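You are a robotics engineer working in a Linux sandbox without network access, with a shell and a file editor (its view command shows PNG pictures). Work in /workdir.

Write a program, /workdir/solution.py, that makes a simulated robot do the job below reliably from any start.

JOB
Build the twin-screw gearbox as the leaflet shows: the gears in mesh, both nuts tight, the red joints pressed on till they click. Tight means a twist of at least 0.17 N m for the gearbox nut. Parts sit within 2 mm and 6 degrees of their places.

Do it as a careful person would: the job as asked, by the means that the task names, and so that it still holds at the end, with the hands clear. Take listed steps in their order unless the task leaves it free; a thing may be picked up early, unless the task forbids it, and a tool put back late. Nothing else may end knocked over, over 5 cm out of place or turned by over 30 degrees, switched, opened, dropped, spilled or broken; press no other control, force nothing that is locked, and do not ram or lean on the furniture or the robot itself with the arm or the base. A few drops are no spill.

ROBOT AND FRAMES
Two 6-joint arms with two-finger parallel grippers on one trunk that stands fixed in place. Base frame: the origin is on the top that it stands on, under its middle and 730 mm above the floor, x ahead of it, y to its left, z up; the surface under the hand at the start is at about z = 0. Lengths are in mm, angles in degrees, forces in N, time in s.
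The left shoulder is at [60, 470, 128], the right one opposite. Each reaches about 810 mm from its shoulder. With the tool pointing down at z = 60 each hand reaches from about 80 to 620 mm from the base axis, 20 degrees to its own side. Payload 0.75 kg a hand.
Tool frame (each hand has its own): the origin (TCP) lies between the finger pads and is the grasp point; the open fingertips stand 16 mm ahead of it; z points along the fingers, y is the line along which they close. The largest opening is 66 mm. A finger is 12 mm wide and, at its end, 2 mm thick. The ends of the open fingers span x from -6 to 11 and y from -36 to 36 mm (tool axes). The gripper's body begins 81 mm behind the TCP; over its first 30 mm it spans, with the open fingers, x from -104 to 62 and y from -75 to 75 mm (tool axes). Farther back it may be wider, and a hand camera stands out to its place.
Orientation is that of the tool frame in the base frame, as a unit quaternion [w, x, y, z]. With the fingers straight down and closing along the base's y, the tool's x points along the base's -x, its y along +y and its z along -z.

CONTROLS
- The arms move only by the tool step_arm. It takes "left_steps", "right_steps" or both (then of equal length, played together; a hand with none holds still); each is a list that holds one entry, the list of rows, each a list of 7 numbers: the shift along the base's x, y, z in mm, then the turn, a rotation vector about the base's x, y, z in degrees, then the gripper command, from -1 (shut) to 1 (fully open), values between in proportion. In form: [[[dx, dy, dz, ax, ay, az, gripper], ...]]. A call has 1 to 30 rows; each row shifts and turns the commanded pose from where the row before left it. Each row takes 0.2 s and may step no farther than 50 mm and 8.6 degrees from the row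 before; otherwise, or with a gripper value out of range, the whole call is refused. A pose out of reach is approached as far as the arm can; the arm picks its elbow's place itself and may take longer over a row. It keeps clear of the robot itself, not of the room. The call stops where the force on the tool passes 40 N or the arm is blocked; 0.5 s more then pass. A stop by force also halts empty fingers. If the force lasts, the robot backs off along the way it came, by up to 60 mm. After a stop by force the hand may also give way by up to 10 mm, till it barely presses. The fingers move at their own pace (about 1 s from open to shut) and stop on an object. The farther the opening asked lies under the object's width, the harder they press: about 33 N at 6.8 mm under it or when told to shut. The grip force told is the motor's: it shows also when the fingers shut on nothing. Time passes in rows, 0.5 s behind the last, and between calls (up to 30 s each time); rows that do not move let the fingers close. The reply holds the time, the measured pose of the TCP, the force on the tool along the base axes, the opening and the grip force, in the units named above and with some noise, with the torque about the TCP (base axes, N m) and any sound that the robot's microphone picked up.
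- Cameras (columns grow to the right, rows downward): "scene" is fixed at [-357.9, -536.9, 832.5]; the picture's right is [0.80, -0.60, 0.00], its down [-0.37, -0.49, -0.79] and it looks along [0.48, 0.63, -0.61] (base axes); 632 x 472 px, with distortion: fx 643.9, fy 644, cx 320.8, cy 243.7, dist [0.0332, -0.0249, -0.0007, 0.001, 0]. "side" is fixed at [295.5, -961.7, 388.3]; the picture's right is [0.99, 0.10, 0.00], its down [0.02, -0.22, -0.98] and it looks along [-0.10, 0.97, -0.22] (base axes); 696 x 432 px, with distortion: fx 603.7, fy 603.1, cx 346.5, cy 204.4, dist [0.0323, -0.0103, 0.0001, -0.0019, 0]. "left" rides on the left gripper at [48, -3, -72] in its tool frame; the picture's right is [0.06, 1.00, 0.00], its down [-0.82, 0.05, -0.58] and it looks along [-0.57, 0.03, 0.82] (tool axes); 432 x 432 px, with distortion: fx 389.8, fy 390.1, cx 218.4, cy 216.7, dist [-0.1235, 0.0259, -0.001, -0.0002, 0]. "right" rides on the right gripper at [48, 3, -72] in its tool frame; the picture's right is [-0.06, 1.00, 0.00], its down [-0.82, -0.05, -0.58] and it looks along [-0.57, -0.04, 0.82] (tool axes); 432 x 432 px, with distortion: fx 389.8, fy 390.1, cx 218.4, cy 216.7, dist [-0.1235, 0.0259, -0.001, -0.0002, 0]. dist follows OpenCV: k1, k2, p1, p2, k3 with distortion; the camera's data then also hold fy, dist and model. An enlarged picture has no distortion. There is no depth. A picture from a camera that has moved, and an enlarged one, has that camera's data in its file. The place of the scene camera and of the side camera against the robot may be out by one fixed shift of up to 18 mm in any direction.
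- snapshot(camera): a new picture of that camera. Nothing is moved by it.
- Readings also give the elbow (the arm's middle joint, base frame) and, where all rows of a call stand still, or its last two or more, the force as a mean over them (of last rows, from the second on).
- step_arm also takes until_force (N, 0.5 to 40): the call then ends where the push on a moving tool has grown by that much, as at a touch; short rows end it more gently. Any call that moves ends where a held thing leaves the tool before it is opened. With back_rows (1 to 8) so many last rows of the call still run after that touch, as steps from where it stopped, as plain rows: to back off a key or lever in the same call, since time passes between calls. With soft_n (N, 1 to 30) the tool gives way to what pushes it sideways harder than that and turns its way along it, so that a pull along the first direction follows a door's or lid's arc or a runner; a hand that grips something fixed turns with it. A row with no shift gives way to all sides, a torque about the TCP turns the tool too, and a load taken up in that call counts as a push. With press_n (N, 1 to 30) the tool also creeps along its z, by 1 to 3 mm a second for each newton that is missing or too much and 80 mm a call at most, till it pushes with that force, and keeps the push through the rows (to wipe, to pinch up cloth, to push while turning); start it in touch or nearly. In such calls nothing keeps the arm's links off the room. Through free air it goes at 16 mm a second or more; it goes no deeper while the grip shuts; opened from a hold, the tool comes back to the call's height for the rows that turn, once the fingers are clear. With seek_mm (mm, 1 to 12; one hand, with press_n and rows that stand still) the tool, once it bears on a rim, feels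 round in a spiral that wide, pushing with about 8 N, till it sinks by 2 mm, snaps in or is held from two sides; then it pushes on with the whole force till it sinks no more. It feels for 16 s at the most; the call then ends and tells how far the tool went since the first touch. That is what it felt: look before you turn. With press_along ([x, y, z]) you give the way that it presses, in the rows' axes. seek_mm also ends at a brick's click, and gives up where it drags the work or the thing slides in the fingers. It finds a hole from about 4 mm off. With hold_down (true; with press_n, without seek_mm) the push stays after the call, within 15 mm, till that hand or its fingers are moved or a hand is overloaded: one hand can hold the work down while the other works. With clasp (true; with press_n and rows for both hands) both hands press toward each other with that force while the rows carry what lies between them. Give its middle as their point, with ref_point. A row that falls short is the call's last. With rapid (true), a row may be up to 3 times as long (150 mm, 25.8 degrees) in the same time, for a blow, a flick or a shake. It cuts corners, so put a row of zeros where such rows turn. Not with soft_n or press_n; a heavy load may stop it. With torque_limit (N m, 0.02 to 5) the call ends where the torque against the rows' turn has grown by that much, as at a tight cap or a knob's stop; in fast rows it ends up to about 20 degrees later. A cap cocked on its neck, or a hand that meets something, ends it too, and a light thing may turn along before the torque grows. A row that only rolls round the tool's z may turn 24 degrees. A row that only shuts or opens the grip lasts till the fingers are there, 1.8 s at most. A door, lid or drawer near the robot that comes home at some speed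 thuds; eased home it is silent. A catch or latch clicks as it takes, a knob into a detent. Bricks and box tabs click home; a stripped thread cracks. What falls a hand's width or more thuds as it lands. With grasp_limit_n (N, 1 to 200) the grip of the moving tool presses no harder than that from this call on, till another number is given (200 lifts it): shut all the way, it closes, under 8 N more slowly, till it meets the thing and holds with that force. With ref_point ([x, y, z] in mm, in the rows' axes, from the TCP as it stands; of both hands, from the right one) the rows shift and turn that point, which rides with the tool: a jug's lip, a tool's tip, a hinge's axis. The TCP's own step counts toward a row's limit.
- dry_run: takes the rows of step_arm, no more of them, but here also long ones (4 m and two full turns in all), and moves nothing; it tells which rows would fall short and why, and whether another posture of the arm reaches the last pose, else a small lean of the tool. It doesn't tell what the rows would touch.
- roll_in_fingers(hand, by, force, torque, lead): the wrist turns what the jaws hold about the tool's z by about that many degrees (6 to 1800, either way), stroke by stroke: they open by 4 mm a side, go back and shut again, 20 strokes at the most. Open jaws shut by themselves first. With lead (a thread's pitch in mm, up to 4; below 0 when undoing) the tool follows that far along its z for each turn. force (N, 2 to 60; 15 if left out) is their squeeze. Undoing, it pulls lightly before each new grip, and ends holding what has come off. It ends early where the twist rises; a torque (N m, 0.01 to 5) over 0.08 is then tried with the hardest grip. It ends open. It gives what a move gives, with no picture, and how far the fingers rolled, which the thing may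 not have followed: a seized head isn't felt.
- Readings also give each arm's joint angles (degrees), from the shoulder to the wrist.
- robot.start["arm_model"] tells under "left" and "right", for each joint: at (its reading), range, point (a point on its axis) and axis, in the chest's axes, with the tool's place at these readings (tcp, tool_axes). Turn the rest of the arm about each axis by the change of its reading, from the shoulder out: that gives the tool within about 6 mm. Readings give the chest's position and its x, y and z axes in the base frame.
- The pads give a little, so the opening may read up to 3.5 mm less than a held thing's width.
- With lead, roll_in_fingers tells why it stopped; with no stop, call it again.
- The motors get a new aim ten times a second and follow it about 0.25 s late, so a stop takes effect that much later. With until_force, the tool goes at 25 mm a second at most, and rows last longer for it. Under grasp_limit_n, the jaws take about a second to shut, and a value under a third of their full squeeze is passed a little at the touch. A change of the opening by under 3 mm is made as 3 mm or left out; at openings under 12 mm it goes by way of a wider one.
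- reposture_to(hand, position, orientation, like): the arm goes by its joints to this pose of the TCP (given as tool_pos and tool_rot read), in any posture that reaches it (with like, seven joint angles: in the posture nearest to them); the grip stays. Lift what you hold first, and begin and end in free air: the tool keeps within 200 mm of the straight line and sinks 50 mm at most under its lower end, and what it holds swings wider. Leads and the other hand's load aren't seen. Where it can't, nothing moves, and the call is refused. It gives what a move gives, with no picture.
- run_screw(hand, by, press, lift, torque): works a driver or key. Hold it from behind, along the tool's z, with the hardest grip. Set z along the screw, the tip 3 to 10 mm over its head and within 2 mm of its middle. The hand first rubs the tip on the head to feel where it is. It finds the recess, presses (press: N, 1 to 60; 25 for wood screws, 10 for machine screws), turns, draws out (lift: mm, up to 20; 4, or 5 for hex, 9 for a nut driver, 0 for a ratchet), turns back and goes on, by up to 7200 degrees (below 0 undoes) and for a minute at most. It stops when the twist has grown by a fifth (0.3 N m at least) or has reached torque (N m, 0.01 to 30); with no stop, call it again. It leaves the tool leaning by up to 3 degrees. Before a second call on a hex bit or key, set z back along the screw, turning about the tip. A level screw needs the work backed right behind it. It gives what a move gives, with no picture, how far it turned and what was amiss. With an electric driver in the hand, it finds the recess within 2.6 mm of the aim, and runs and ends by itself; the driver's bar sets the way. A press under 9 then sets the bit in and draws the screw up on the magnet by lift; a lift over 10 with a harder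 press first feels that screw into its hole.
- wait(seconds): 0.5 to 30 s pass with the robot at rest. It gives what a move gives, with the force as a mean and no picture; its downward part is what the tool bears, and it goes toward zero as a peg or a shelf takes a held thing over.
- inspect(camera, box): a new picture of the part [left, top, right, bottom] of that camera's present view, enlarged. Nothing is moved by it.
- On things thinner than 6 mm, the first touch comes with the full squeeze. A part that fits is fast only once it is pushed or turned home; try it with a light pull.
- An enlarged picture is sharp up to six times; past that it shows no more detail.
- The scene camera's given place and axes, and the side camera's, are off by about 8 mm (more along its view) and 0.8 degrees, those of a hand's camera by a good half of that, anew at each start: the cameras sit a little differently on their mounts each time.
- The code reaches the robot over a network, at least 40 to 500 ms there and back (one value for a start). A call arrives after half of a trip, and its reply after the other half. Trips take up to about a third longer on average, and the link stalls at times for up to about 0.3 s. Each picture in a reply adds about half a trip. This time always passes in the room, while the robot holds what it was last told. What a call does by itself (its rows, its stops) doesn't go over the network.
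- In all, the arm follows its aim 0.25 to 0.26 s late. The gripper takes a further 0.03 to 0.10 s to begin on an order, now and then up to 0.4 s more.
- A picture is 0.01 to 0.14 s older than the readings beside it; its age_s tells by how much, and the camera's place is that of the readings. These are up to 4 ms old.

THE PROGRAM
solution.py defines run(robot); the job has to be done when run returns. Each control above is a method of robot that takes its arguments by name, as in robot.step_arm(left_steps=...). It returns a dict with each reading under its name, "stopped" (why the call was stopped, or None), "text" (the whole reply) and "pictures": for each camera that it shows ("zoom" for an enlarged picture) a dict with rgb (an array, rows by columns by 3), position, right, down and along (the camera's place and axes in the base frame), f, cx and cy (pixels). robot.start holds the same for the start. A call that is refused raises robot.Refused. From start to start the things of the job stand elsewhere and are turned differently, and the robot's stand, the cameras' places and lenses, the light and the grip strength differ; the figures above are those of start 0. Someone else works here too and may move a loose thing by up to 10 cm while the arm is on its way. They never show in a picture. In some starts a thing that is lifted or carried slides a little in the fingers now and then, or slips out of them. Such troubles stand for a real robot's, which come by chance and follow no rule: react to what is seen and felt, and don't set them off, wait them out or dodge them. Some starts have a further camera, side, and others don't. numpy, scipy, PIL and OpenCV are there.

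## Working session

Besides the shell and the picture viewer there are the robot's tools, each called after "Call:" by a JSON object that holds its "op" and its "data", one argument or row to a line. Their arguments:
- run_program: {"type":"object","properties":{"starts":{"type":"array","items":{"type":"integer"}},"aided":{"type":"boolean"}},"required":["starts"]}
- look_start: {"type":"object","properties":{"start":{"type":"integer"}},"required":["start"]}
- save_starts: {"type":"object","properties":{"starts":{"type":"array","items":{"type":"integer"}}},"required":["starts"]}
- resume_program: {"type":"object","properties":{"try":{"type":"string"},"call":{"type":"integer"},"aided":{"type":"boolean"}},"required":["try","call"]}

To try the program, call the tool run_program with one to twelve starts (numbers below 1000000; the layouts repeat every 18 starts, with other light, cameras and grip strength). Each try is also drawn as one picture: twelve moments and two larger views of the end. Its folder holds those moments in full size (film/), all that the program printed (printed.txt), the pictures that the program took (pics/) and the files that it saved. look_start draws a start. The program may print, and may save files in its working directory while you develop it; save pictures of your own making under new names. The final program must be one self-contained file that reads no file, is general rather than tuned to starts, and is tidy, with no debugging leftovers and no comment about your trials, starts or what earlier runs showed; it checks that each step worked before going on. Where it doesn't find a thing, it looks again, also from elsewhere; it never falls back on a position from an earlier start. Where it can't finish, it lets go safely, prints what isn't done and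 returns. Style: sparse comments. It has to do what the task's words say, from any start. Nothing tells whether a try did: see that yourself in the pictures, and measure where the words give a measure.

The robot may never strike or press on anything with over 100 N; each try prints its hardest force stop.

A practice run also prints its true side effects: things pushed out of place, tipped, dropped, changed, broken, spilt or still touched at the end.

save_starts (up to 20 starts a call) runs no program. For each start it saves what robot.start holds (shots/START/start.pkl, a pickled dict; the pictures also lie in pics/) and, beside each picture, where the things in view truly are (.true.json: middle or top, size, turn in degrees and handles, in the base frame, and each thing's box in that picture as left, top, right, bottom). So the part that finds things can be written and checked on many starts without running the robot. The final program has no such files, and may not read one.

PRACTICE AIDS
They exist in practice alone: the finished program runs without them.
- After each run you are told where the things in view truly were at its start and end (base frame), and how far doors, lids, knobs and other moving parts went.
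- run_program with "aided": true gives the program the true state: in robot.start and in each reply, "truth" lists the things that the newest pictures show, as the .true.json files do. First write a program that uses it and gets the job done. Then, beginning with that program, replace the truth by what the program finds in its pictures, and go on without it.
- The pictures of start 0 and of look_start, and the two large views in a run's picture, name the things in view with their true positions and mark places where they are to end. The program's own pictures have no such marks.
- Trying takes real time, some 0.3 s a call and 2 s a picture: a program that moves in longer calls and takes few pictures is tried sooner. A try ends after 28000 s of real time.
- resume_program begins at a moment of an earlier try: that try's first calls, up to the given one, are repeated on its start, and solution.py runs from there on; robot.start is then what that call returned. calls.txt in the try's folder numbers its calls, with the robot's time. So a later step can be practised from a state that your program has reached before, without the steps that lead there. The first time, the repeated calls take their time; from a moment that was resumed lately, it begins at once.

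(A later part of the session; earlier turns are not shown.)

```bash
cd /workdir && cat src/i_build.py
```

```text
# ---------------------------------------------------------------- building

# seat: the part's pose on the base; gates: the heights over it at which the part meets a pin or a hole
Step = namedtuple('Step', 'kind seat gates')
THREAD, PITCH = 6.1, 1.0    # a nut slides down its stud to this height, where its thread takes
TWISTS = (0.27, 0.27, 0.21, 0.2, 0.185, 0.185)    # N m; the lower ones are for a grip that slips
WRIST, STROKE = np.eye(6)[5], 155    # the last joint turns a nut between this angle and its negative
STOPS = {NUT: THREAD, JOINT: 5.0}    # how high these stand over their seats before they are screwed or pressed
HOME = 2.6    # a joint that is seen lower than this has passed its catch
Seating = namedtuple('Seating', 'cost posture seat arm lean hold')


class Absent(Failed):
    """The part is not at its seat."""


def leaflet():
    def pair(kind, y, z, *gates):
        return [Step(kind, shift(0, side * y, z), gates) for side in (-1, 1)]
    return [*pair(BUSH, HOLES, 67, 7), *pair(LARGE_GEAR, HOLES, 68, 14), *pair(SMALL_GEAR, PINS, 82, 17, 10.5),
            *pair(SLEEVE, STUDS, PLATE, 48.2), Step(BAR, shift(0, 0, 102) @ turn(Z, 90), (20.3,)),
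            *pair(NUT, STUDS, 110, 12.2), *pair(BUSH, HOLES, 103, 29, 7), *pair(JOINT, HOLES, 120, 12)]


def hover_height(step):
    return step.gates[0] + 14 + 10 * (step.kind is BAR)


def mesh(kind, T):
    """The way a gear's teeth stand, as a complex number that is the same for all four gears when they mesh."""
    side = np.sign(T[1, 3])
    sense = side if kind is SMALL_GEAR else -side
    return side * np.exp(2j * np.pi * sense * heading(T[:3, 0]) / kind.period), sense


def meshed(kind, seat, mounted):
    """A seat, for a gear turned so that its teeth fall between those of the gears that are in place."""
    wanted = sum(mesh(other, T)[0] / (T[1, 3] - seat[1, 3]) ** 2 for other, T in mounted if other in GEARS and kind in GEARS)
    if not wanted:
        return seat
    own, sense = mesh(kind, seat)
    return seat @ turn(Z, sense * np.angle(wanted / own) / (2 * np.pi) * kind.period)


class Site:
    """Work at one seat, by the base's pose as the hand's camera last showed it."""

    def __init__(self, builder, arm, step, seat, hold):
        self.builder, self.scene, self.arm, self.hold = builder, builder.scene, arm, hold
        self.kind, self.gates, self.seat, self.base = step.kind, step.gates, seat, builder.scene.base
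        self.hover, self.sighted = hover_height(step), False

    def part_at(self, height):
        return self.base @ shift(0, 0, height) @ self.seat

    def tool_at(self, height):
        return self.part_at(height) @ inv(self.hold)

    @property
    def error(self):
        """How far the part, where the fingers have it, is from its seat."""
        return difference(inv(self.base) @ self.arm.tool @ self.hold, self.seat)

    def sight_base(self, views, part):
        place = self.part_at(0)[:3, 3]
        modes = spread(0.6, 0.12) if self.sighted else self.arm.doubt(place)
        seen = fit(views, self.scene.assembly(self.base), modes, [Body(self.kind.shape, part)], place, tries=12)
        say('  base', seen.score, seen.count, difference(seen.motion @ self.base @ self.seat, self.base @ self.seat))
        if seen.score > 0.42 and seen.count > 40:
            self.base, self.sighted = seen.motion @ self.base, True
        elif not self.sighted:
            raise Failed('the base does not show')

    def measure(self, *heights):
        """The part's pose near one of these heights over its seat, as a picture shows it."""
        around = np.r_[outline_box(self.part_at(0), self.kind, 22), outline_box(self.part_at(max(heights)), self.kind, 8)]
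        views = [self.arm.look(around)] + ([] if self.sighted else [self.arm.look()])
        self.sight_base(views, self.part_at(heights[0]))
        best = 0, None
        for height in heights:
            if best[0] < 0.6:
                modes = spread((0.4, 0.4, 2), (1, 1, 0.5)) if height < 8 else spread((1, 1, 3), (4, 4, 0.5))
                found = fit_part(views[:1], self.kind, self.part_at(height), modes, self.scene.assembly(self.base))
                say('  measured', height, found[0], difference(found[1], self.part_at(0)))
                best = max(best, found, key=lambda f: f[0])
        if best[0] < 0.4:
            raise Absent(f'the {self.kind.name} does not show at its place')
        return best[1]

    def height(self, T):
        return apply(inv(self.part_at(0)) @ T, np.zeros(3))[2]


class Insertion(Site):
    """Takes a held part down to its seat and leaves it there."""

    def __init__(self, builder, arm, step, seat, hold):
        super().__init__(builder, arm, step, seat, hold)
        self.part, self.planned = arm.load or Part(step.kind, np.zeros(3), 1), hold
        self.stop, self.slack = STOPS.get(step.kind, 0), 3.5 if step.kind is JOINT else 1.8
        self.lodged = self.stop + 2.3 if self.stop else min(self.gates[-1] - 3, 10)    # let go below this, it stays

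    def sight(self):
        """Looks at the held part and the base together."""
        arm, part, mouth = self.arm, self.part, self.part_at(self.gates[0])[:3, 3]
        views = [arm.look()] if self.kind is BAR or not self.sighted else []
        if self.kind is not BAR:
            views.append(arm.look(np.r_[outline_box(arm.tool @ part.hold, self.kind, 4), mouth + box_corners((-20,) * 3, (20, 20, 0))]))
        self.builder.check_hold(arm, views[-1], self.scene.assembly(self.base))
        say('  hold', difference(part.hold, self.hold))
        self.hold = part.hold
        self.sight_base(views, arm.tool @ part.hold)
        if self.kind in GEARS:
            self.match_teeth(views)

    def match_teeth(self, views):
        others = [Body(self.kind.shape, self.arm.tool @ self.hold)] + self.scene.assembly(self.base)
        for kind, T in self.scene.mounted:
            if kind in GEARS:
                score, seen = fit_part(views, kind, self.base @ T, spread(0.25, 0), others)
                say('  teeth', kind.name, score, difference(seen, self.base @ T))
                if score > 0.35:
                    T[:3, :3] = turn(Z, heading((inv(self.base) @ seen)[:3, 0]))[:3, :3]
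        self.seat = meshed(self.kind, self.seat, self.scene.mounted)

    def line_up(self):
        for height, within in ((self.hover - 7, None), (self.gates[0] + 2.5, (0.7, 2.2))):
            self.sight()
            slid = difference(self.hold, self.planned)
            if norm(slid[:3]) > 4.5 or norm(slid[3:5]) > 7:
                raise Failed(f'the {self.kind.name} slid in the fingers')
            self.arm.move_to(self.tool_at(height), within, 8)
        say('  line', self.error - (0, 0, self.gates[0], 0, 0, 0))

    def lower(self):
        """Returns whether the part has gone past all its gates."""
        arm = self.arm
        for gate in self.gates:
            if self.error[2] > gate - 3:
                arm.push_to(self.tool_at(gate - 5))
                say('  gate', gate, self.error, arm.force)
            if self.error[2] > gate - 3 and arm.force[2] < 6:
                arm.press_to(self.tool_at(gate - 4), 5)
                say('  more', gate, self.error, arm.force)
            if self.error[2] > gate - 2.5:
                arm.seek()
                say('  seek', self.error, arm.force)
            if self.error[2] > gate - 2.5 or not self.builder.holding(arm):
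                return False
            self.base = shift(*apply(pose(self.base[:3, :3]), self.error[:3] * (1, 1, 0))) @ self.base
        if self.error[2] > self.stop + 1:
            arm.push_to(self.tool_at(self.stop - 2))
            say('  seat', self.error, arm.force, arm.width)
        for force, beyond in ((4, 1.2), (9, 2)):
            if self.error[2] > self.stop + beyond:
                arm.press_to(self.tool_at(self.stop), force)
                say('  seat', force, self.error, arm.force, arm.width)
        if self.error[2] > self.lodged:
            arm.seek()
            say('  seek2', self.error, arm.force)
        return True

    def settled(self):
        """Returns whether the free part is down; where it has stuck on its way, the fingers take it again."""
        T = self.measure(*dict.fromkeys((self.stop, 0, self.stop + 4, *self.gates)))
        if self.height(T) < self.stop + self.slack:
            if self.kind in GEARS:
                self.seat = self.seat @ turn(Z, heading((inv(self.part_at(0)) @ T)[:3, 0]))
            return True
        target = shift(apply(T, self.kind.middle) - apply(self.part_at(0), self.kind.middle)) @ self.tool_at(0)
        self.arm.move_to(target, (1.5, 1.5))
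        self.arm.set_opening(0)
        self.arm.load, self.part.hold = self.part, self.hold
        self.arm.move_to(self.tool_at(self.hover))
        return False

    def run(self):
        if not self.arm.load and self.settled():
            return self.seat
        for _ in range(3):
            self.line_up()
            through = self.lower()
            self.sight()
            say('  seen', self.error)
            if through and self.error[2] < self.lodged:
                self.builder.let_go(self.arm)
                if self.settled():
                    return self.seat
            else:
                self.arm.move_to(self.tool_at(self.hover))
        raise Failed(f'the {self.kind.name} does not go in')


class Tightening(Site):
    """Runs a nut down its stud with the wrist, stroke by stroke, and tightens it."""

    def twist(self):
        return -np.array(self.arm.reply[self.arm.name + '_ft_torque']) @ self.arm.tool[:3, 2]

    def grip(self, height, pad):
        """Winds the wrist back and shuts the fingers so that the nut lies at x = pad between them."""
        arm = self.arm
        self.hold = shift(pad - self.hold[0, 3], 0, 0) @ self.hold
        above = arm.line_to(shift(0, 0, max(0, height + 8 - self.error[2])) @ arm.tool)[-1]
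        arm.follow([above, np.r_[above[:5], -STROKE * arm.sense]])
        self.seat = self.seat @ turn(Z, heading((inv(self.part_at(0)) @ arm.tool @ self.hold)[:3, 0]))
        arm.move_to(self.tool_at(height - 0.7), (0.8, 1.2), 8)
        arm.set_opening(0)
        say('  grip', self.error - (0, 0, height, 0, 0, 0), arm.width, arm.reply[arm.name + '_finger_force'])
        if not self.gripping():
            raise Failed('the fingers missed the nut')

    def gripping(self):
        return -4 < self.arm.width - NUT.width < 2 and norm(self.error[:2]) < 3

    def release(self):
        self.arm.relax()
        self.arm.set_opening(NUT.width + 11)

    def roll(self, angle, pace, limit, sink=0):
        """Turns the wrist alone, following the thread; returns whether the twist grew by the limit."""
        arm = self.arm
        rates = joint_twists(*arm.linkage.chain(arm.command))
        goal = arm.command + np.linalg.solve(rates, [0, 0, -angle / 360 * PITCH - sink, 0, 0, 0]) + arm.sense * WRIST * angle
        stopped = arm.send(list(np.linspace(arm.command, goal, int(angle / pace) + 2)[1:]), torque_limit=limit)
        if stopped and 'torque' not in stopped:
            raise Failed(f'the {arm.name} arm was stopped: {stopped}')
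        return bool(stopped)

    def run_down(self, height, sink):
        """One stroke, slow near the seat; returns the nut's new height and whether it resists."""
        arm, resists = self.arm, False
        self.grip(max(height, 0), -arm.errors[18])
        while arm.roll < STROKE - 10 and self.gripping() and not resists:
            before, free = arm.roll, (height - 0.6) / PITCH * 360
            resists = self.roll(min(STROKE - before, max(free, 78)), 6.9 if free > 78 else 3, 0.15, sink) or self.twist() > 0.15
            height, sink = height - (arm.roll - before) / 360 * PITCH, 0
            say('  rolled', height, arm.roll, self.error[:3], arm.force, self.twist(), arm.width)
        self.release()
        return height, resists

    def cinch(self, height, limit):
        """Turns the nut on a little, held in the pads' middle; returns whether it stood that twist."""
        self.grip(max(height, 0), PAD)
        stood = self.roll(45, 3, limit)
        say('  cinch', limit, stood, self.arm.roll + STROKE, self.twist(), self.error[:3], self.arm.force, self.arm.width)
        self.release()
        return stood

    def tighten(self, height):
        """Returns whether the nut has twice stood more than the twist that is asked for."""
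        stood = 0
        for limit in TWISTS:
            stood += self.cinch(height, limit)
            if stood == 2:
                return True
        return False

    def run(self):
        height = self.height(self.measure(THREAD, 3, 0))
        height = THREAD if height > THREAD - 1.5 else height - 0.5
        for stroke in range(14):
            height, resists = self.run_down(height, 2.0 * (stroke == 0))
            tight = resists and self.tighten(height)
            if tight:
                break
        self.arm.move_to(shift(0, 0, 24) @ self.arm.tool)
        if self.height(self.measure(0, 3, THREAD)) > 1.8 or not tight:
            raise Failed('the nut is not tight')


class Pressing(Site):
    """Presses a joint home with the shut fingertips."""

    def clicked(self):
        return any(sound in arm.heard for sound in ('snap', 'click') for arm in self.builder.arms)

    def run(self):
        arm = self.arm
        height = self.height(self.measure(STOPS[JOINT], 0, 9))
        if height < HOME and self.clicked():
            return
        arm.set_opening(0)
        arm.move_to(self.tool_at(height + 4), (1, 2), 6)
        for force in (10, 18, 26):
            arm.press_to(self.tool_at(0), force)
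            say('  press', force, self.error, arm.force)
            if self.error[2] < HOME and self.clicked():
                break
        arm.relax()
        arm.move_to(self.tool_at(self.hover))
        arm.set_opening(30)
        if self.height(self.measure(0, STOPS[JOINT])) > HOME:
            raise Failed('the joint is not home')


class Builder(Handler):
    def __init__(self, robot):
        super().__init__(robot)
        self.clue = None    # where the part that is wanted was last seen
        self.visited = False    # whether it has been over its seat, and may be there

    def best_seating(self, arm, step, hold, width):
        choices = []
        for spin in spins(step.kind):
            seat = meshed(step.kind, step.seat, self.scene.mounted) @ turn(Z, spin)
            T = self.scene.base @ seat @ inv(hold)
            inward = T[:3, 0] @ self.scene.base[:3, 1] * np.sign(seat[1, 3])
            choices.append((1 + tilt_of(T) / 6 - inward + (arm is self.right), T, seat))
        return self.best_posture(arm, choices, 6, hover_height(step), width=width, loaded=False)

    def seatings(self, step, holds, width):
        """For each arm and each of the holds that reach the seat a Seating, the cheapest first."""
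        found = [Seating(*best, arm, lean, hold) for arm in self.arms for lean, hold in holds(arm)
                 for best in [self.best_seating(arm, step, hold, width)] if best]
        if not found:
            raise Failed(f'no hand reaches the place of the {step.kind.name}')
        return sorted(found, key=lambda seating: seating.cost)

    def ways_in(self, step):
        leans = [0] if step.kind is NUT else [0, 10, -10, 20, -20, 30, -30, 45, -45]
        return self.seatings(step, lambda arm: [(lean, nominal_hold(arm, step.kind, lean)) for lean in leans], step.kind.width + 10)

    def plan(self, part, ways, detour):
        """The best grasp, and whether it leads straight to the seat or to another place on the table."""
        least, plan = np.inf, None
        for way in ways:
            grasp = self.best_grasp(way.arm, part, way.lean, least - way.cost)
            if grasp:
                least, plan = way.cost + grasp.cost, (grasp, True)
        cost, taker = ways[0].cost + detour, ways[0].arm
        for lean, arm in itertools.product(sorted(range(-135, 136, 15), key=abs), self.arms):
            grasp = self.best_grasp(arm, part, lean, least - cost)
            rest = grasp and self.best_rest(arm, taker, part, grasp.hold, least - cost - grasp.cost)
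            if rest:
                least, plan = cost + grasp.cost + rest.cost, (grasp, False)
        if not plan:
            raise Failed(f'the {part.kind.name} cannot be grasped')
        say(part.kind.name, part.place, part.pose[:3, 2], plan[0].arm.name, 'direct' if plan[1] else 'MOVE', least, plan[0].cost, 'lean', wrap(heading(plan[0].hold[[2, 0], 2]) - 180), plan[0].posture)
        return plan

    def work_at(self, step, way, width, work):
        """Takes an empty hand over a seat at which a part stands."""
        self.scene.pending = [Body(step.kind.toothless, self.scene.base @ shift(0, 0, step.gates[0]) @ way.seat)]
        way.arm.grip = opening_command(width)
        self.go(way.arm, way.posture)
        self.scene.pending = []
        return work(self, way.arm, step, way.seat, way.hold).run()

    def mount(self, step):
        """Gets a part into a hand, by way of a better place on the table if need be, and puts it in."""
        ways, direct = self.ways_in(step), len(self.mishaps) % 2 == 1
        if self.visited and not self.working.load:
            with suppress(Absent):
                return self.work_at(step, ways[0], step.kind.width + 12, Insertion)
        self.visited = False
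        for moves in range(4):
            if not self.working.load:
                part = self.find(step.kind, ways[0].arm.shoulder * (1, 0.55, 0) + 200 * X if self.clue is None else self.clue)
                self.clue, part.troubles = part.place, part.troubles + 1
                if step.kind is BAR and self.draw_clear(part):
                    part = self.find(BAR, part.place)
                grasp, direct = self.plan(part, ways, 6 + 10 * moves + 6 * (step.kind is JOINT))
                self.pick(part, grasp)
                part.troubles -= 1
            arm, part = self.working, self.working.load
            best = direct and self.best_seating(arm, step, part.hold, step.kind.width + 10)
            if best:
                say(' insert', best.cost, best.posture)
                self.go(arm, best.posture)
                self.clue, self.visited = None, True
                return Insertion(self, arm, step, best.tag, part.hold).run()
            self.put_down(arm, ways[0].arm)
            self.clue = part.place
        raise Failed(f'the {step.kind.name} cannot be taken the right way up')

    def build(self, step):
        seat = self.mount(step)
        checkpoint(self, 'fin', step)
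        if step.kind is NUT:
            self.work_at(step, self.ways_in(step)[0], NUT.width + 11, Tightening)
        if step.kind is JOINT:
            holds = [(lean, touching(JOINT, lean)) for lean in (0, 10, -10, 20, -20)]
            self.work_at(step, self.seatings(step, lambda arm: holds, 30)[0], 30, Pressing)
        self.scene.mounted.append((step.kind, seat))
        self.clue, self.visited, self.left.heard, self.right.heard = None, False, '', ''

    def recover(self):
        """Gets the hand free after a failure, and looks for what it may have lost."""
        arm, self.scene.pending = self.working, []
        arm.relax()
        lost = arm.load and not self.holding(arm)
        place = arm.tool[:3, 3] * (1, 1, 0)
        if lost:
            arm.load = None
        if not arm.load and arm.width < 30:
            arm.set_opening(arm.width + 11)
        for rise in (60, 40, 20) if arm.tool[2, 3] < 190 else ():
            above = arm.joints_for(shift(0, 0, rise) @ arm.tool, arm.q)
            if above is not None and self.room(arm, [above])[0] > min(self.room(arm, [arm.q])[0], 8):
                arm.move_to(shift(0, 0, rise) @ arm.tool)
                break
        if lost:
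            self.clue = place
            self.look_at(place, 330)

    def persist(self, action, *arguments):
        self.mishaps = []
        while True:
            try:
                if self.mishaps:
                    self.recover()
                return action(*arguments)
            except Failed as failure:
                self.mishaps.append(self.working.tool)
                if len(self.mishaps) > 7:
                    raise
                say('FAILED', failure)
                print(f'Trying again: {failure}.')

    def finish(self):
        """Sets down what a hand still holds, and takes the hands away."""
        with suppress(Failed):
            if self.working.load:
                self.put_down(self.working, self.working)
        for arm in sorted(self.arms, key=lambda arm: arm is not self.working):
            if arm.load:
                arm.set_opening(arm.width + 11)
            arm.load, self.working = None, arm
            self.park(arm)


def run(robot):
    builder, steps = Builder(robot), leaflet()
    try:
        builder.persist(builder.survey)
        while steps:
            checkpoint(builder, 15 - len(steps))
            builder.persist(builder.build, steps[0])
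            steps.pop(0)
    except Failed as failure:
        print(f'Given up: {failure}. Not done: {", ".join(step.kind.name for step in steps)}.')
    try:
        builder.persist(builder.finish)
    except Failed as failure:
        print(f'The hands are not taken away: {failure}.')
```

```bash
cd /workdir && cat src/e_table.py src/f_plan.py
```

```text
# ---------------------------------------------------------------- the table and what lies on it

def colours(rgb):
    """Each pixel's redness, blueness and brightness against the green table's, as logarithms."""
    r, g, b = np.log(cv2.GaussianBlur(rgb.astype(np.float32), (0, 0), 0.8) + 8).transpose(2, 0, 1)
    features = np.dstack([r - g, b - g, g])
    green = (2 * g - r - b > 0.14) & (g > np.log(45))
    if green.mean() < 0.03:
        return None
    return features - np.median(features[green], axis=0)


def table_mask(tint):
    return (np.hypot(tint[..., 0], tint[..., 1]) < 0.11) & (abs(tint[..., 2] + 0.1) < 0.6)


def finger_mask(view):
    mask = np.zeros(view.size[::-1], np.uint8)
    for side, (_, T) in zip(FINGERS, view.fingers):
        corners = view.project(apply(T, finger_section(side, 0) + finger_section(side, 55)))
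        cv2.fillConvexPoly(mask, cv2.convexHull(corners.clip(-5000, 5000).astype(np.int32)), 1)
    return cv2.dilate(mask, np.ones((7, 7))) > 0


CELL = 5.0
GRID = np.stack(np.meshgrid(np.arange(-250, 850, CELL), np.arange(-650, 950, CELL), indexing='ij'), -1)
STAND = Shape(drums=[(60, 470, -50, 92, 106), (60, -470, -50, 92, 106), (0, 0, -50, 62, 54)])    # the robot's own feet
UNDER_STAND = STAND.distance(np.pad(GRID.reshape(-1, 2), ((0, 0), (0, 1)))).reshape(GRID.shape[:2]) < 15


def from_above(view, image, height=0):
    """The image's values at the grid's cells; nan where it does not show them."""
    points = np.dstack([GRID, np.full(GRID.shape[:2], height)])
    pixels = view.project(points).astype(np.float32)
    image = np.where(finger_mask(view), np.nan, image).astype(np.float32)
    out = cv2.remap(image, pixels, None, cv2.INTER_NEAREST, borderValue=np.nan)
    return np.where(np.linalg.norm(points - view.camera[:3, 3], axis=2) < 800, out, np.nan)


def distance_inside(mask):
    return cv2.distanceTransform(mask.astype(np.uint8), cv2.DIST_L2, 5) * CELL


def find_base(view):
    """The fit of the gearbox's base in a picture of the table, and the pose it was fitted from; or None."""
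    tint = colours(view.rgb)
    if tint is None:
        return None
    covered = from_above(view, table_mask(tint), 45) == 0
    depth = cv2.GaussianBlur(distance_inside(covered), (0, 0), 2)
    found = []
    for i, j in zip(*np.nonzero((depth >= cv2.dilate(depth, np.ones((9, 9)))) & (depth > 20) & (depth < 85))):
        near = GRID[(depth > 0.6 * depth[i, j]) & (np.linalg.norm(GRID - GRID[i, j], axis=2) < 110)]
        along = np.linalg.eigh(np.cov(near.T))[1][:, 1]
        guess = shift(*near.mean(0), 0) @ turn(Z, wrap(heading(along) - 90, 180))
        seen = fit([view], [Body(BASE, guess)], spread((22, 22, 18), (3, 3, 7)), about=apply(guess, (0, 0, 45)), tries=24)
        if seen.count > 90:
            found.append((seen, guess))
    best = max(found, key=lambda f: f[0].score, default=None)
    return best if best and best[0].score > 0.5 else None


def disc(radius):
    return cv2.getStructuringElement(cv2.MORPH_ELLIPSE, (2 * int(radius) + 1,) * 2)


def spot_parts(view, tint):
    """(merit, kind, place) for each patch that has a part's colour and size and lies on the table."""
    table, free = table_mask(tint), ~finger_mask(view)
    free[:3], free[-3:], free[:, :3], free[:, -3:] = False, False, False, False
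    tints = np.r_[[kind.tint for kind in KINDS], OTHER_TINTS]
    nearest = np.argmin([(((tint - t) * TINT_SCALE) ** 2).sum(2) for t in tints], 0)
    nearest[nearest == KINDS.index(NUT)] = KINDS.index(LARGE_GEAR)
    spots = []
    for mask in [~table] + [~table & (nearest == k) for k in range(len(KINDS))]:
        mask = cv2.morphologyEx(cv2.morphologyEx(np.uint8(mask & free), cv2.MORPH_OPEN, disc(1)), cv2.MORPH_CLOSE, disc(2))
        count, labels, stats, centres = cv2.connectedComponentsWithStats(mask)
        for label in range(1, count):
            eye, (left, top, wide, high, area) = view.camera[:3, 3], stats[label]
            mm = norm(view.on_plane(centres[label], 12) - eye) / view.f
            if not 130 < area * mm ** 2 < 11000 or mm * view.f > 650:
                continue
            window = np.s_[max(top - 25, 0):top + high + 25, max(left - 25, 0):left + wide + 25]
            blob = np.uint8(labels[window] == label)
            around = cv2.dilate(blob, disc(3 + 7 / mm)) > cv2.dilate(blob, disc(1 + 3 / mm))
            whole = free[window][cv2.dilate(blob, disc(2)) > 0].all()
            misses = np.linalg.norm((np.median(tint[window][blob > 0], 0) - tints) * TINT_SCALE, axis=1)
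            misses[:len(KINDS)] += [0.12 * np.log(area * mm ** 2 / kind.area) ** 2 * (kind is not BAR) for kind in KINDS]
            bare = (table & free)[window][around].mean()
            if misses.argmin() < len(KINDS) and misses.min() < 0.25:
                kind = KINDS[misses.argmin()]
                if 0.33 < area * mm ** 2 / kind.area < 2.6 and (bare > 0.25 if kind is BAR else bare > 0.45 and whole):
                    place = view.on_plane(centres[label], min(0.7 * kind.height, 22) + 12 * (kind is BAR))
                    spots.append((bare * (1 - 3 * misses.min()) * (1 if whole else 0.3), kind, place * (1, 1, 0)))
    kept = []
    for spot in sorted(spots, key=lambda spot: -spot[0]):
        if all(norm(spot[2] - other[2]) > (100 if spot[1] is other[1] is BAR else min(other[1].extent, 20) + 8) for other in kept):
            kept.append(spot)
    return kept


class Part:
    """A loose part: its pose on the table, or while it is carried its hold, the pose in the tool frame."""

    def __init__(self, kind, place, merit):
        self.kind, self.merit, self.hold, self.troubles, self.examined = kind, merit, None, 0, False
        self.pose = shift(place) @ kind.rests[0]

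    @property
    def place(self):
        return apply(self.pose, self.kind.middle) * (1, 1, 0)

    @property
    def body(self):
        return Body(self.kind.shape, self.pose)


def footprint(points, margin):
    mask = np.zeros(GRID.shape[:2], np.uint8)
    cv2.fillConvexPoly(mask, cv2.convexHull(np.int32(np.rint((points[:, :2] - GRID[0, 0]) / CELL))[:, ::-1].copy()), 1)
    return distance_inside(mask == 0) <= margin


def cells(points):
    return tuple(np.rint((points[..., :2] - GRID[0, 0]) / CELL).clip(0, np.array(GRID.shape[:2]) - 1).astype(int).T)


class Scene:
    """What is known of the table: the base with the parts built in, the loose parts, and where it is bare."""

    def __init__(self):
        self.base, self.mounted, self.parts, self.pending = None, [], [], []
        self.bare, self.gaps = np.zeros(GRID.shape[:2], bool), {}
        self.walls = np.array([[-190, -600], [640, 555.0]])    # corners of the space known to be free of walls

    def assembly(self, base=None):
        base = self.base if base is None else base
        return [] if base is None else [Body(BASE, base)] + [Body(kind.toothless, base @ T) for kind, T in self.mounted]

    def take_in(self, view):
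        tint = colours(view.rgb)
        if tint is None:
            return
        bare = from_above(view, cv2.erode(np.uint8(table_mask(tint)), disc(1))) == 1
        bare = cv2.morphologyEx(np.uint8(bare), cv2.MORPH_OPEN, disc(1)) > 0
        self.bare |= bare
        self.gaps = {}
        wide = distance_inside(self.bare) > 25
        if wide.any():
            self.walls[1, 1] = max(self.walls[1, 1], GRID[wide][:, 1].max() + 10)
        unmatched = list(self.parts)
        for merit, kind, place in spot_parts(view, tint):
            if (abs(apply(inv(self.base), place)[:2]) < (36, 104)).all() or norm(place) < 70:
                continue
            twins = [part for part in unmatched if part.kind is kind and norm(part.place - place) < kind.extent + 18]
            if twins:
                part = min(twins, key=lambda part: norm(part.place - place))
                unmatched.remove(part)
                if merit > 0.6 * part.merit:
                    part.pose = shift(place - part.place) @ part.pose
                part.merit = max(part.merit, merit)
            else:
                self.parts.append(Part(kind, place, merit))
        gone = distance_inside(bare)
        self.parts = [part for part in self.parts if part not in unmatched or gone[cells(part.place)] < 12]

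    def confirm(self, part, T):
        """Notes a part's exact pose, and forgets what else was thought to be there."""
        part.pose, part.merit, part.examined, self.gaps = T, 1.0, True, {}
        self.parts = [part] + [other for other in self.parts if other is not part and (
            other.examined or part.kind.shape.distance(apply(inv(T), [other.place + 8 * Z]))[0] > 14)]

    def take_away(self, part):
        self.parts.remove(part)
        if part.kind is not BAR:
            self.bare |= footprint(apply(part.pose, part.kind.corners), 6)
        self.gaps = {}

    def put(self, part):
        self.parts.append(part)
        self.gaps = {}

    def gap_maps(self, spare):
        """For each cell how far it is to what covers the table: to anything, to wide things and to very wide ones.

        Wide things may stand tall; the very wide ones are the leaflets, which lean back.
        """
        if spare not in self.gaps:
            free = self.bare | UNDER_STAND | footprint(apply(self.base, box_corners((-40, -108, 0), (40, 108, 0))), 15)
            if spare:
                free |= footprint(apply(spare.pose, spare.kind.corners), 20 + 0.2 * spare.kind.height)
            depth = distance_inside(~free)
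            leaning = distance_inside(depth < 80) - np.maximum(depth, 80)
            upright = distance_inside((depth < 42) | (leaning < -20)) - 42
            self.gaps[spare] = distance_inside(free) - CELL / 2, upright, leaning
        return self.gaps[spare]

    def distance(self, points, spare=None):
        """How far the points are from everything but the table and the spare part."""
        gap = np.minimum(points[:, :2] - self.walls[0], self.walls[1] - points[:, :2]).min(1)
        loose = [part for part in self.parts if part is not spare and part.merit > 0.5 and (part.examined or part.kind is not BAR)]
        for shape, T in self.assembly() + self.pending + [part.body for part in loose]:
            near = np.linalg.norm(points - T[:3, 3], axis=1) < (230 if shape in (BASE, BAR.shape) else 140)
            if near.any():
                gap[near] = np.minimum(gap[near], shape.distance(apply(inv(T), points[near])))
        if self.bare.any():
            cell, z = cells(points), points[:, 2]
            for distances, slope, height in zip(self.gap_maps(spare), (0, 0, 0.55), (22, 115, 270)):
                gap = np.minimum(gap, np.maximum((distances[cell] + slope * z) / np.hypot(1, slope), z - height))
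        return gap


# ---------------------------------------------------------------- choosing poses and ways

def tool_turn(yaw, tilt=0):
    """Fingers down; a tilt above 0 points them toward the camera's side."""
    return turn(Z, yaw) @ DOWN @ turn(Y, tilt)


HAND = np.array([(54, 0, -80, 15), (0, -55, -100, 24), (0, 0, -100, 28), (0, 55, -100, 24), (-88, 0, -128, 28),
                 (-62, 0, -123, 25), (-34, 0, -114, 25), (0, 0, -145, 38), (0, 0, -200, 42)], float)
FINGER_POINTS = np.array([[[*np.add(a, b) / 2, 0.055 * back] for back in (0, 4, *range(9, 80, 7))
                           for a, b in itertools.combinations_with_replacement(finger_section(side, back), 2)]
                          for side in (-1, 1)])
MAST = np.array([(12, 0, 60), (-133, 0, 545)], float)

Choice = namedtuple('Choice', 'cost posture tag')


def hand_balls(width):
    return np.vstack([HAND] + [points + (0, side * width / 2, 0, 0) for side, points in zip((-1, 1), FINGER_POINTS)])


def likeness(A, B):
    return np.exp(-(norm(A[:3, 3] - B[:3, 3]) / 70) ** 2 - (norm(A[:3, :3] - B[:3, :3]) / 0.7) ** 2)


class Planner:
    """Chooses postures and ways that keep the arms clear of the scene."""

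    def __init__(self, scene):
        self.scene = scene
        self.mishaps = []    # tool poses at which the present step has failed

    def room(self, arm, postures, width=None, spare=None, loaded=True):
        """The least gap between the arm and anything else at each of the postures, up to 60 mm.

        With a width, the hand is at work: its fingers may come closer, and their gaps count up to threefold.
        """
        hand, open_hand = hand_balls(arm.width if width is None else width), hand_balls(66)[1:]
        load = apply(arm.load.hold, arm.load.kind.corners) if arm.load and loaded else np.zeros((0, 3))
        radii = np.r_[hand[:, 3], np.zeros(len(load)), np.full(5, 38)]
        closeness = 1 if width is None else np.interp(radii, (1, 4, 15), (3, 2, 1))
        balls, gaps = [], []
        for q in postures:
            T, axes, joints = arm.chain(q)
            balls.append(np.r_[apply(T, np.r_[hand[:, :3], load]), np.linspace(joints[2], joints[4], 5)])
            upper_arm = apply(turn(axes[1], -11.3, joints[1]), joints[2])    # its top, behind the elbow
            T, _, joints = arm.linkage.chain(q)
            read = apply(T, open_hand[:, :3])
            own = np.min([STAND.distance(read), to_segment(read, *MAST) - 22, to_segment(read, *joints[1:3]) - 46], 0)
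            gaps.append(min((own - open_hand[:, 3]).min() - 5, (balls[-1][:len(HAND), 2] - HAND[:, 3]).min(),
                            4 * (self.scene.walls[1, 1] + 10 - upper_arm[1])))
        balls = np.vstack(balls)
        gap = np.minimum(self.scene.distance(balls, spare), to_segment(balls, *MAST) - 18)
        gap = (gap.reshape(len(postures), -1) - radii) * closeness
        return np.minimum(gap.min(1), gaps).clip(None, 60)

    def best_posture(self, arm, choices, wanted, rise=0, then=lambda tag: 0, limit=np.inf, **options):
        """Of (cost, tool pose, tag) choices the cheapest that has room and is in reach, also from `rise` above.

        `then` gives the cost of what has to follow a choice; none that costs `limit` or more is taken.
        """
        best = Choice(limit, None, None)
        choices = [(cost + sum(8 * likeness(T, mishap) for mishap in self.mishaps), T, tag) for cost, T, tag in choices]
        for cost, T, tag in sorted(choices, key=lambda choice: choice[0]):
            if cost >= best.cost:
                break
            q = arm.joints_for(T)
            above = arm.joints_for(shift(0, 0, rise) @ T, q) if rise and q is not None else q
            if above is None:
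                continue
            gap = self.room(arm, [q], **options)[0]
            stretch = max(0, 47 - q[2], 38 - above[2]) * 1.5 if rise else max(0, 26 - q[2])
            cost += max(0, wanted - gap) / wanted * 10 + max(0, abs(q[5]) - 110) / 20 + stretch / 3
            if gap > 0 and cost < best.cost:
                best = min(best, Choice(cost + then(tag), above, tag), key=lambda choice: choice.cost)
        return best if best.cost < limit else None

    def raised(self, arm, q, height):
        """A posture like q with the tool at least at that height, drawn in as far as that needs."""
        T = arm.chain(q)[0]
        inward = unit((arm.shoulder - T[:3, 3]) * (1, 1, 0))
        for back in (0, 20, 40, 70, 100, 140, 180, -40, -80, -130):
            higher = arm.joints_for(shift(Z * max(0, height - T[2, 3]) + inward * back) @ T, q)
            if higher is not None and higher[2] > 25 and higher[1] > -15:
                return higher
        return q

    def travel(self, arm, goal):
        """Goes to a posture by the lowest way that has room; a load is first lifted clear."""
        ends = self.room(arm, [arm.q, goal]).clip(None, 22) - 2
        best = None
        for height in (0, 110, 150, 190, 230, 270, 320)[bool(arm.load):]:
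            way = [arm.q, self.raised(arm, arm.q, height), self.raised(arm, goal, height), goal] if height else [arm.q, goal]
            steps = np.vstack([np.linspace(a, b, int((abs(b - a) / (2.5, 2.5, 3, 6, 6, 10)).max()) + 2) for a, b in zip(way, way[1:])])
            places = np.array([arm.linkage.chain(q)[0][:3, 3] for q in steps])
            away = np.linalg.norm(places[:, None] - places[[0, -1]], axis=2)
            spare = (self.room(arm, steps) - np.minimum((ends + 0.1 * away).min(1), 20)).min()
            if not best or spare > best[0]:
                best = spare, way
            if spare >= 0:
                break
        arm.follow(best[1][1:])

    def aimed(self, arm, target, distance, T):
        """The tool's pose, turned like T, from which its camera has the target well in view."""
        camera = T @ arm.mount
        return shift(target - apply(camera, distance * unit((0, -0.14, 1)))) @ T

    def blind(self, arm, T, target):
        """The share of the target's surroundings that the base hides from the camera at a tool pose."""
        eye, points = apply(T, arm.mount[:3, 3]), target + box_corners((-12, -12, 0), (12, 12, 10))
        if self.scene.base is None:
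            return 0
        to_base = inv(self.scene.base)
        return BASE.hides(apply(to_base, points), apply(to_base, eye), 1).mean()

    def viewpoint(self, arm, target, distance, avoid=None, best_tilt=30):
        """A posture for a look at the target; `avoid` is a place from which it has been looked at."""
        choices = []
        for yaw, tilt, share in itertools.product(range(0, 360, 30), (30, 15, 0, -15), (1, 0.8, 1.3)):
            T = self.aimed(arm, target, distance * share, tool_turn(yaw, tilt))
            cost = abs(best_tilt - tilt) / 5 + 15 * abs(1 - share) + angle_between(T[:3, 0], arm.tool[:3, 0]) / 45
            if avoid is not None:
                cost += max(0, 1 - norm(apply(T, arm.mount[:3, 3]) - avoid) / (0.6 * distance)) * 12
            choices.append((cost + 25 * self.blind(arm, T, target), T, None))
        return self.best_posture(arm, choices, 40)

    def park(self, arm):
        swing = 15 * np.sign(arm.shoulder[1]) * (arm.name == 'left')
        self.travel(arm, arm.joints_for(turn(Z, -swing, arm.shoulder) @ shift(*arm.shoulder[:2] + (250, 0), 320) @ DOWN))
```

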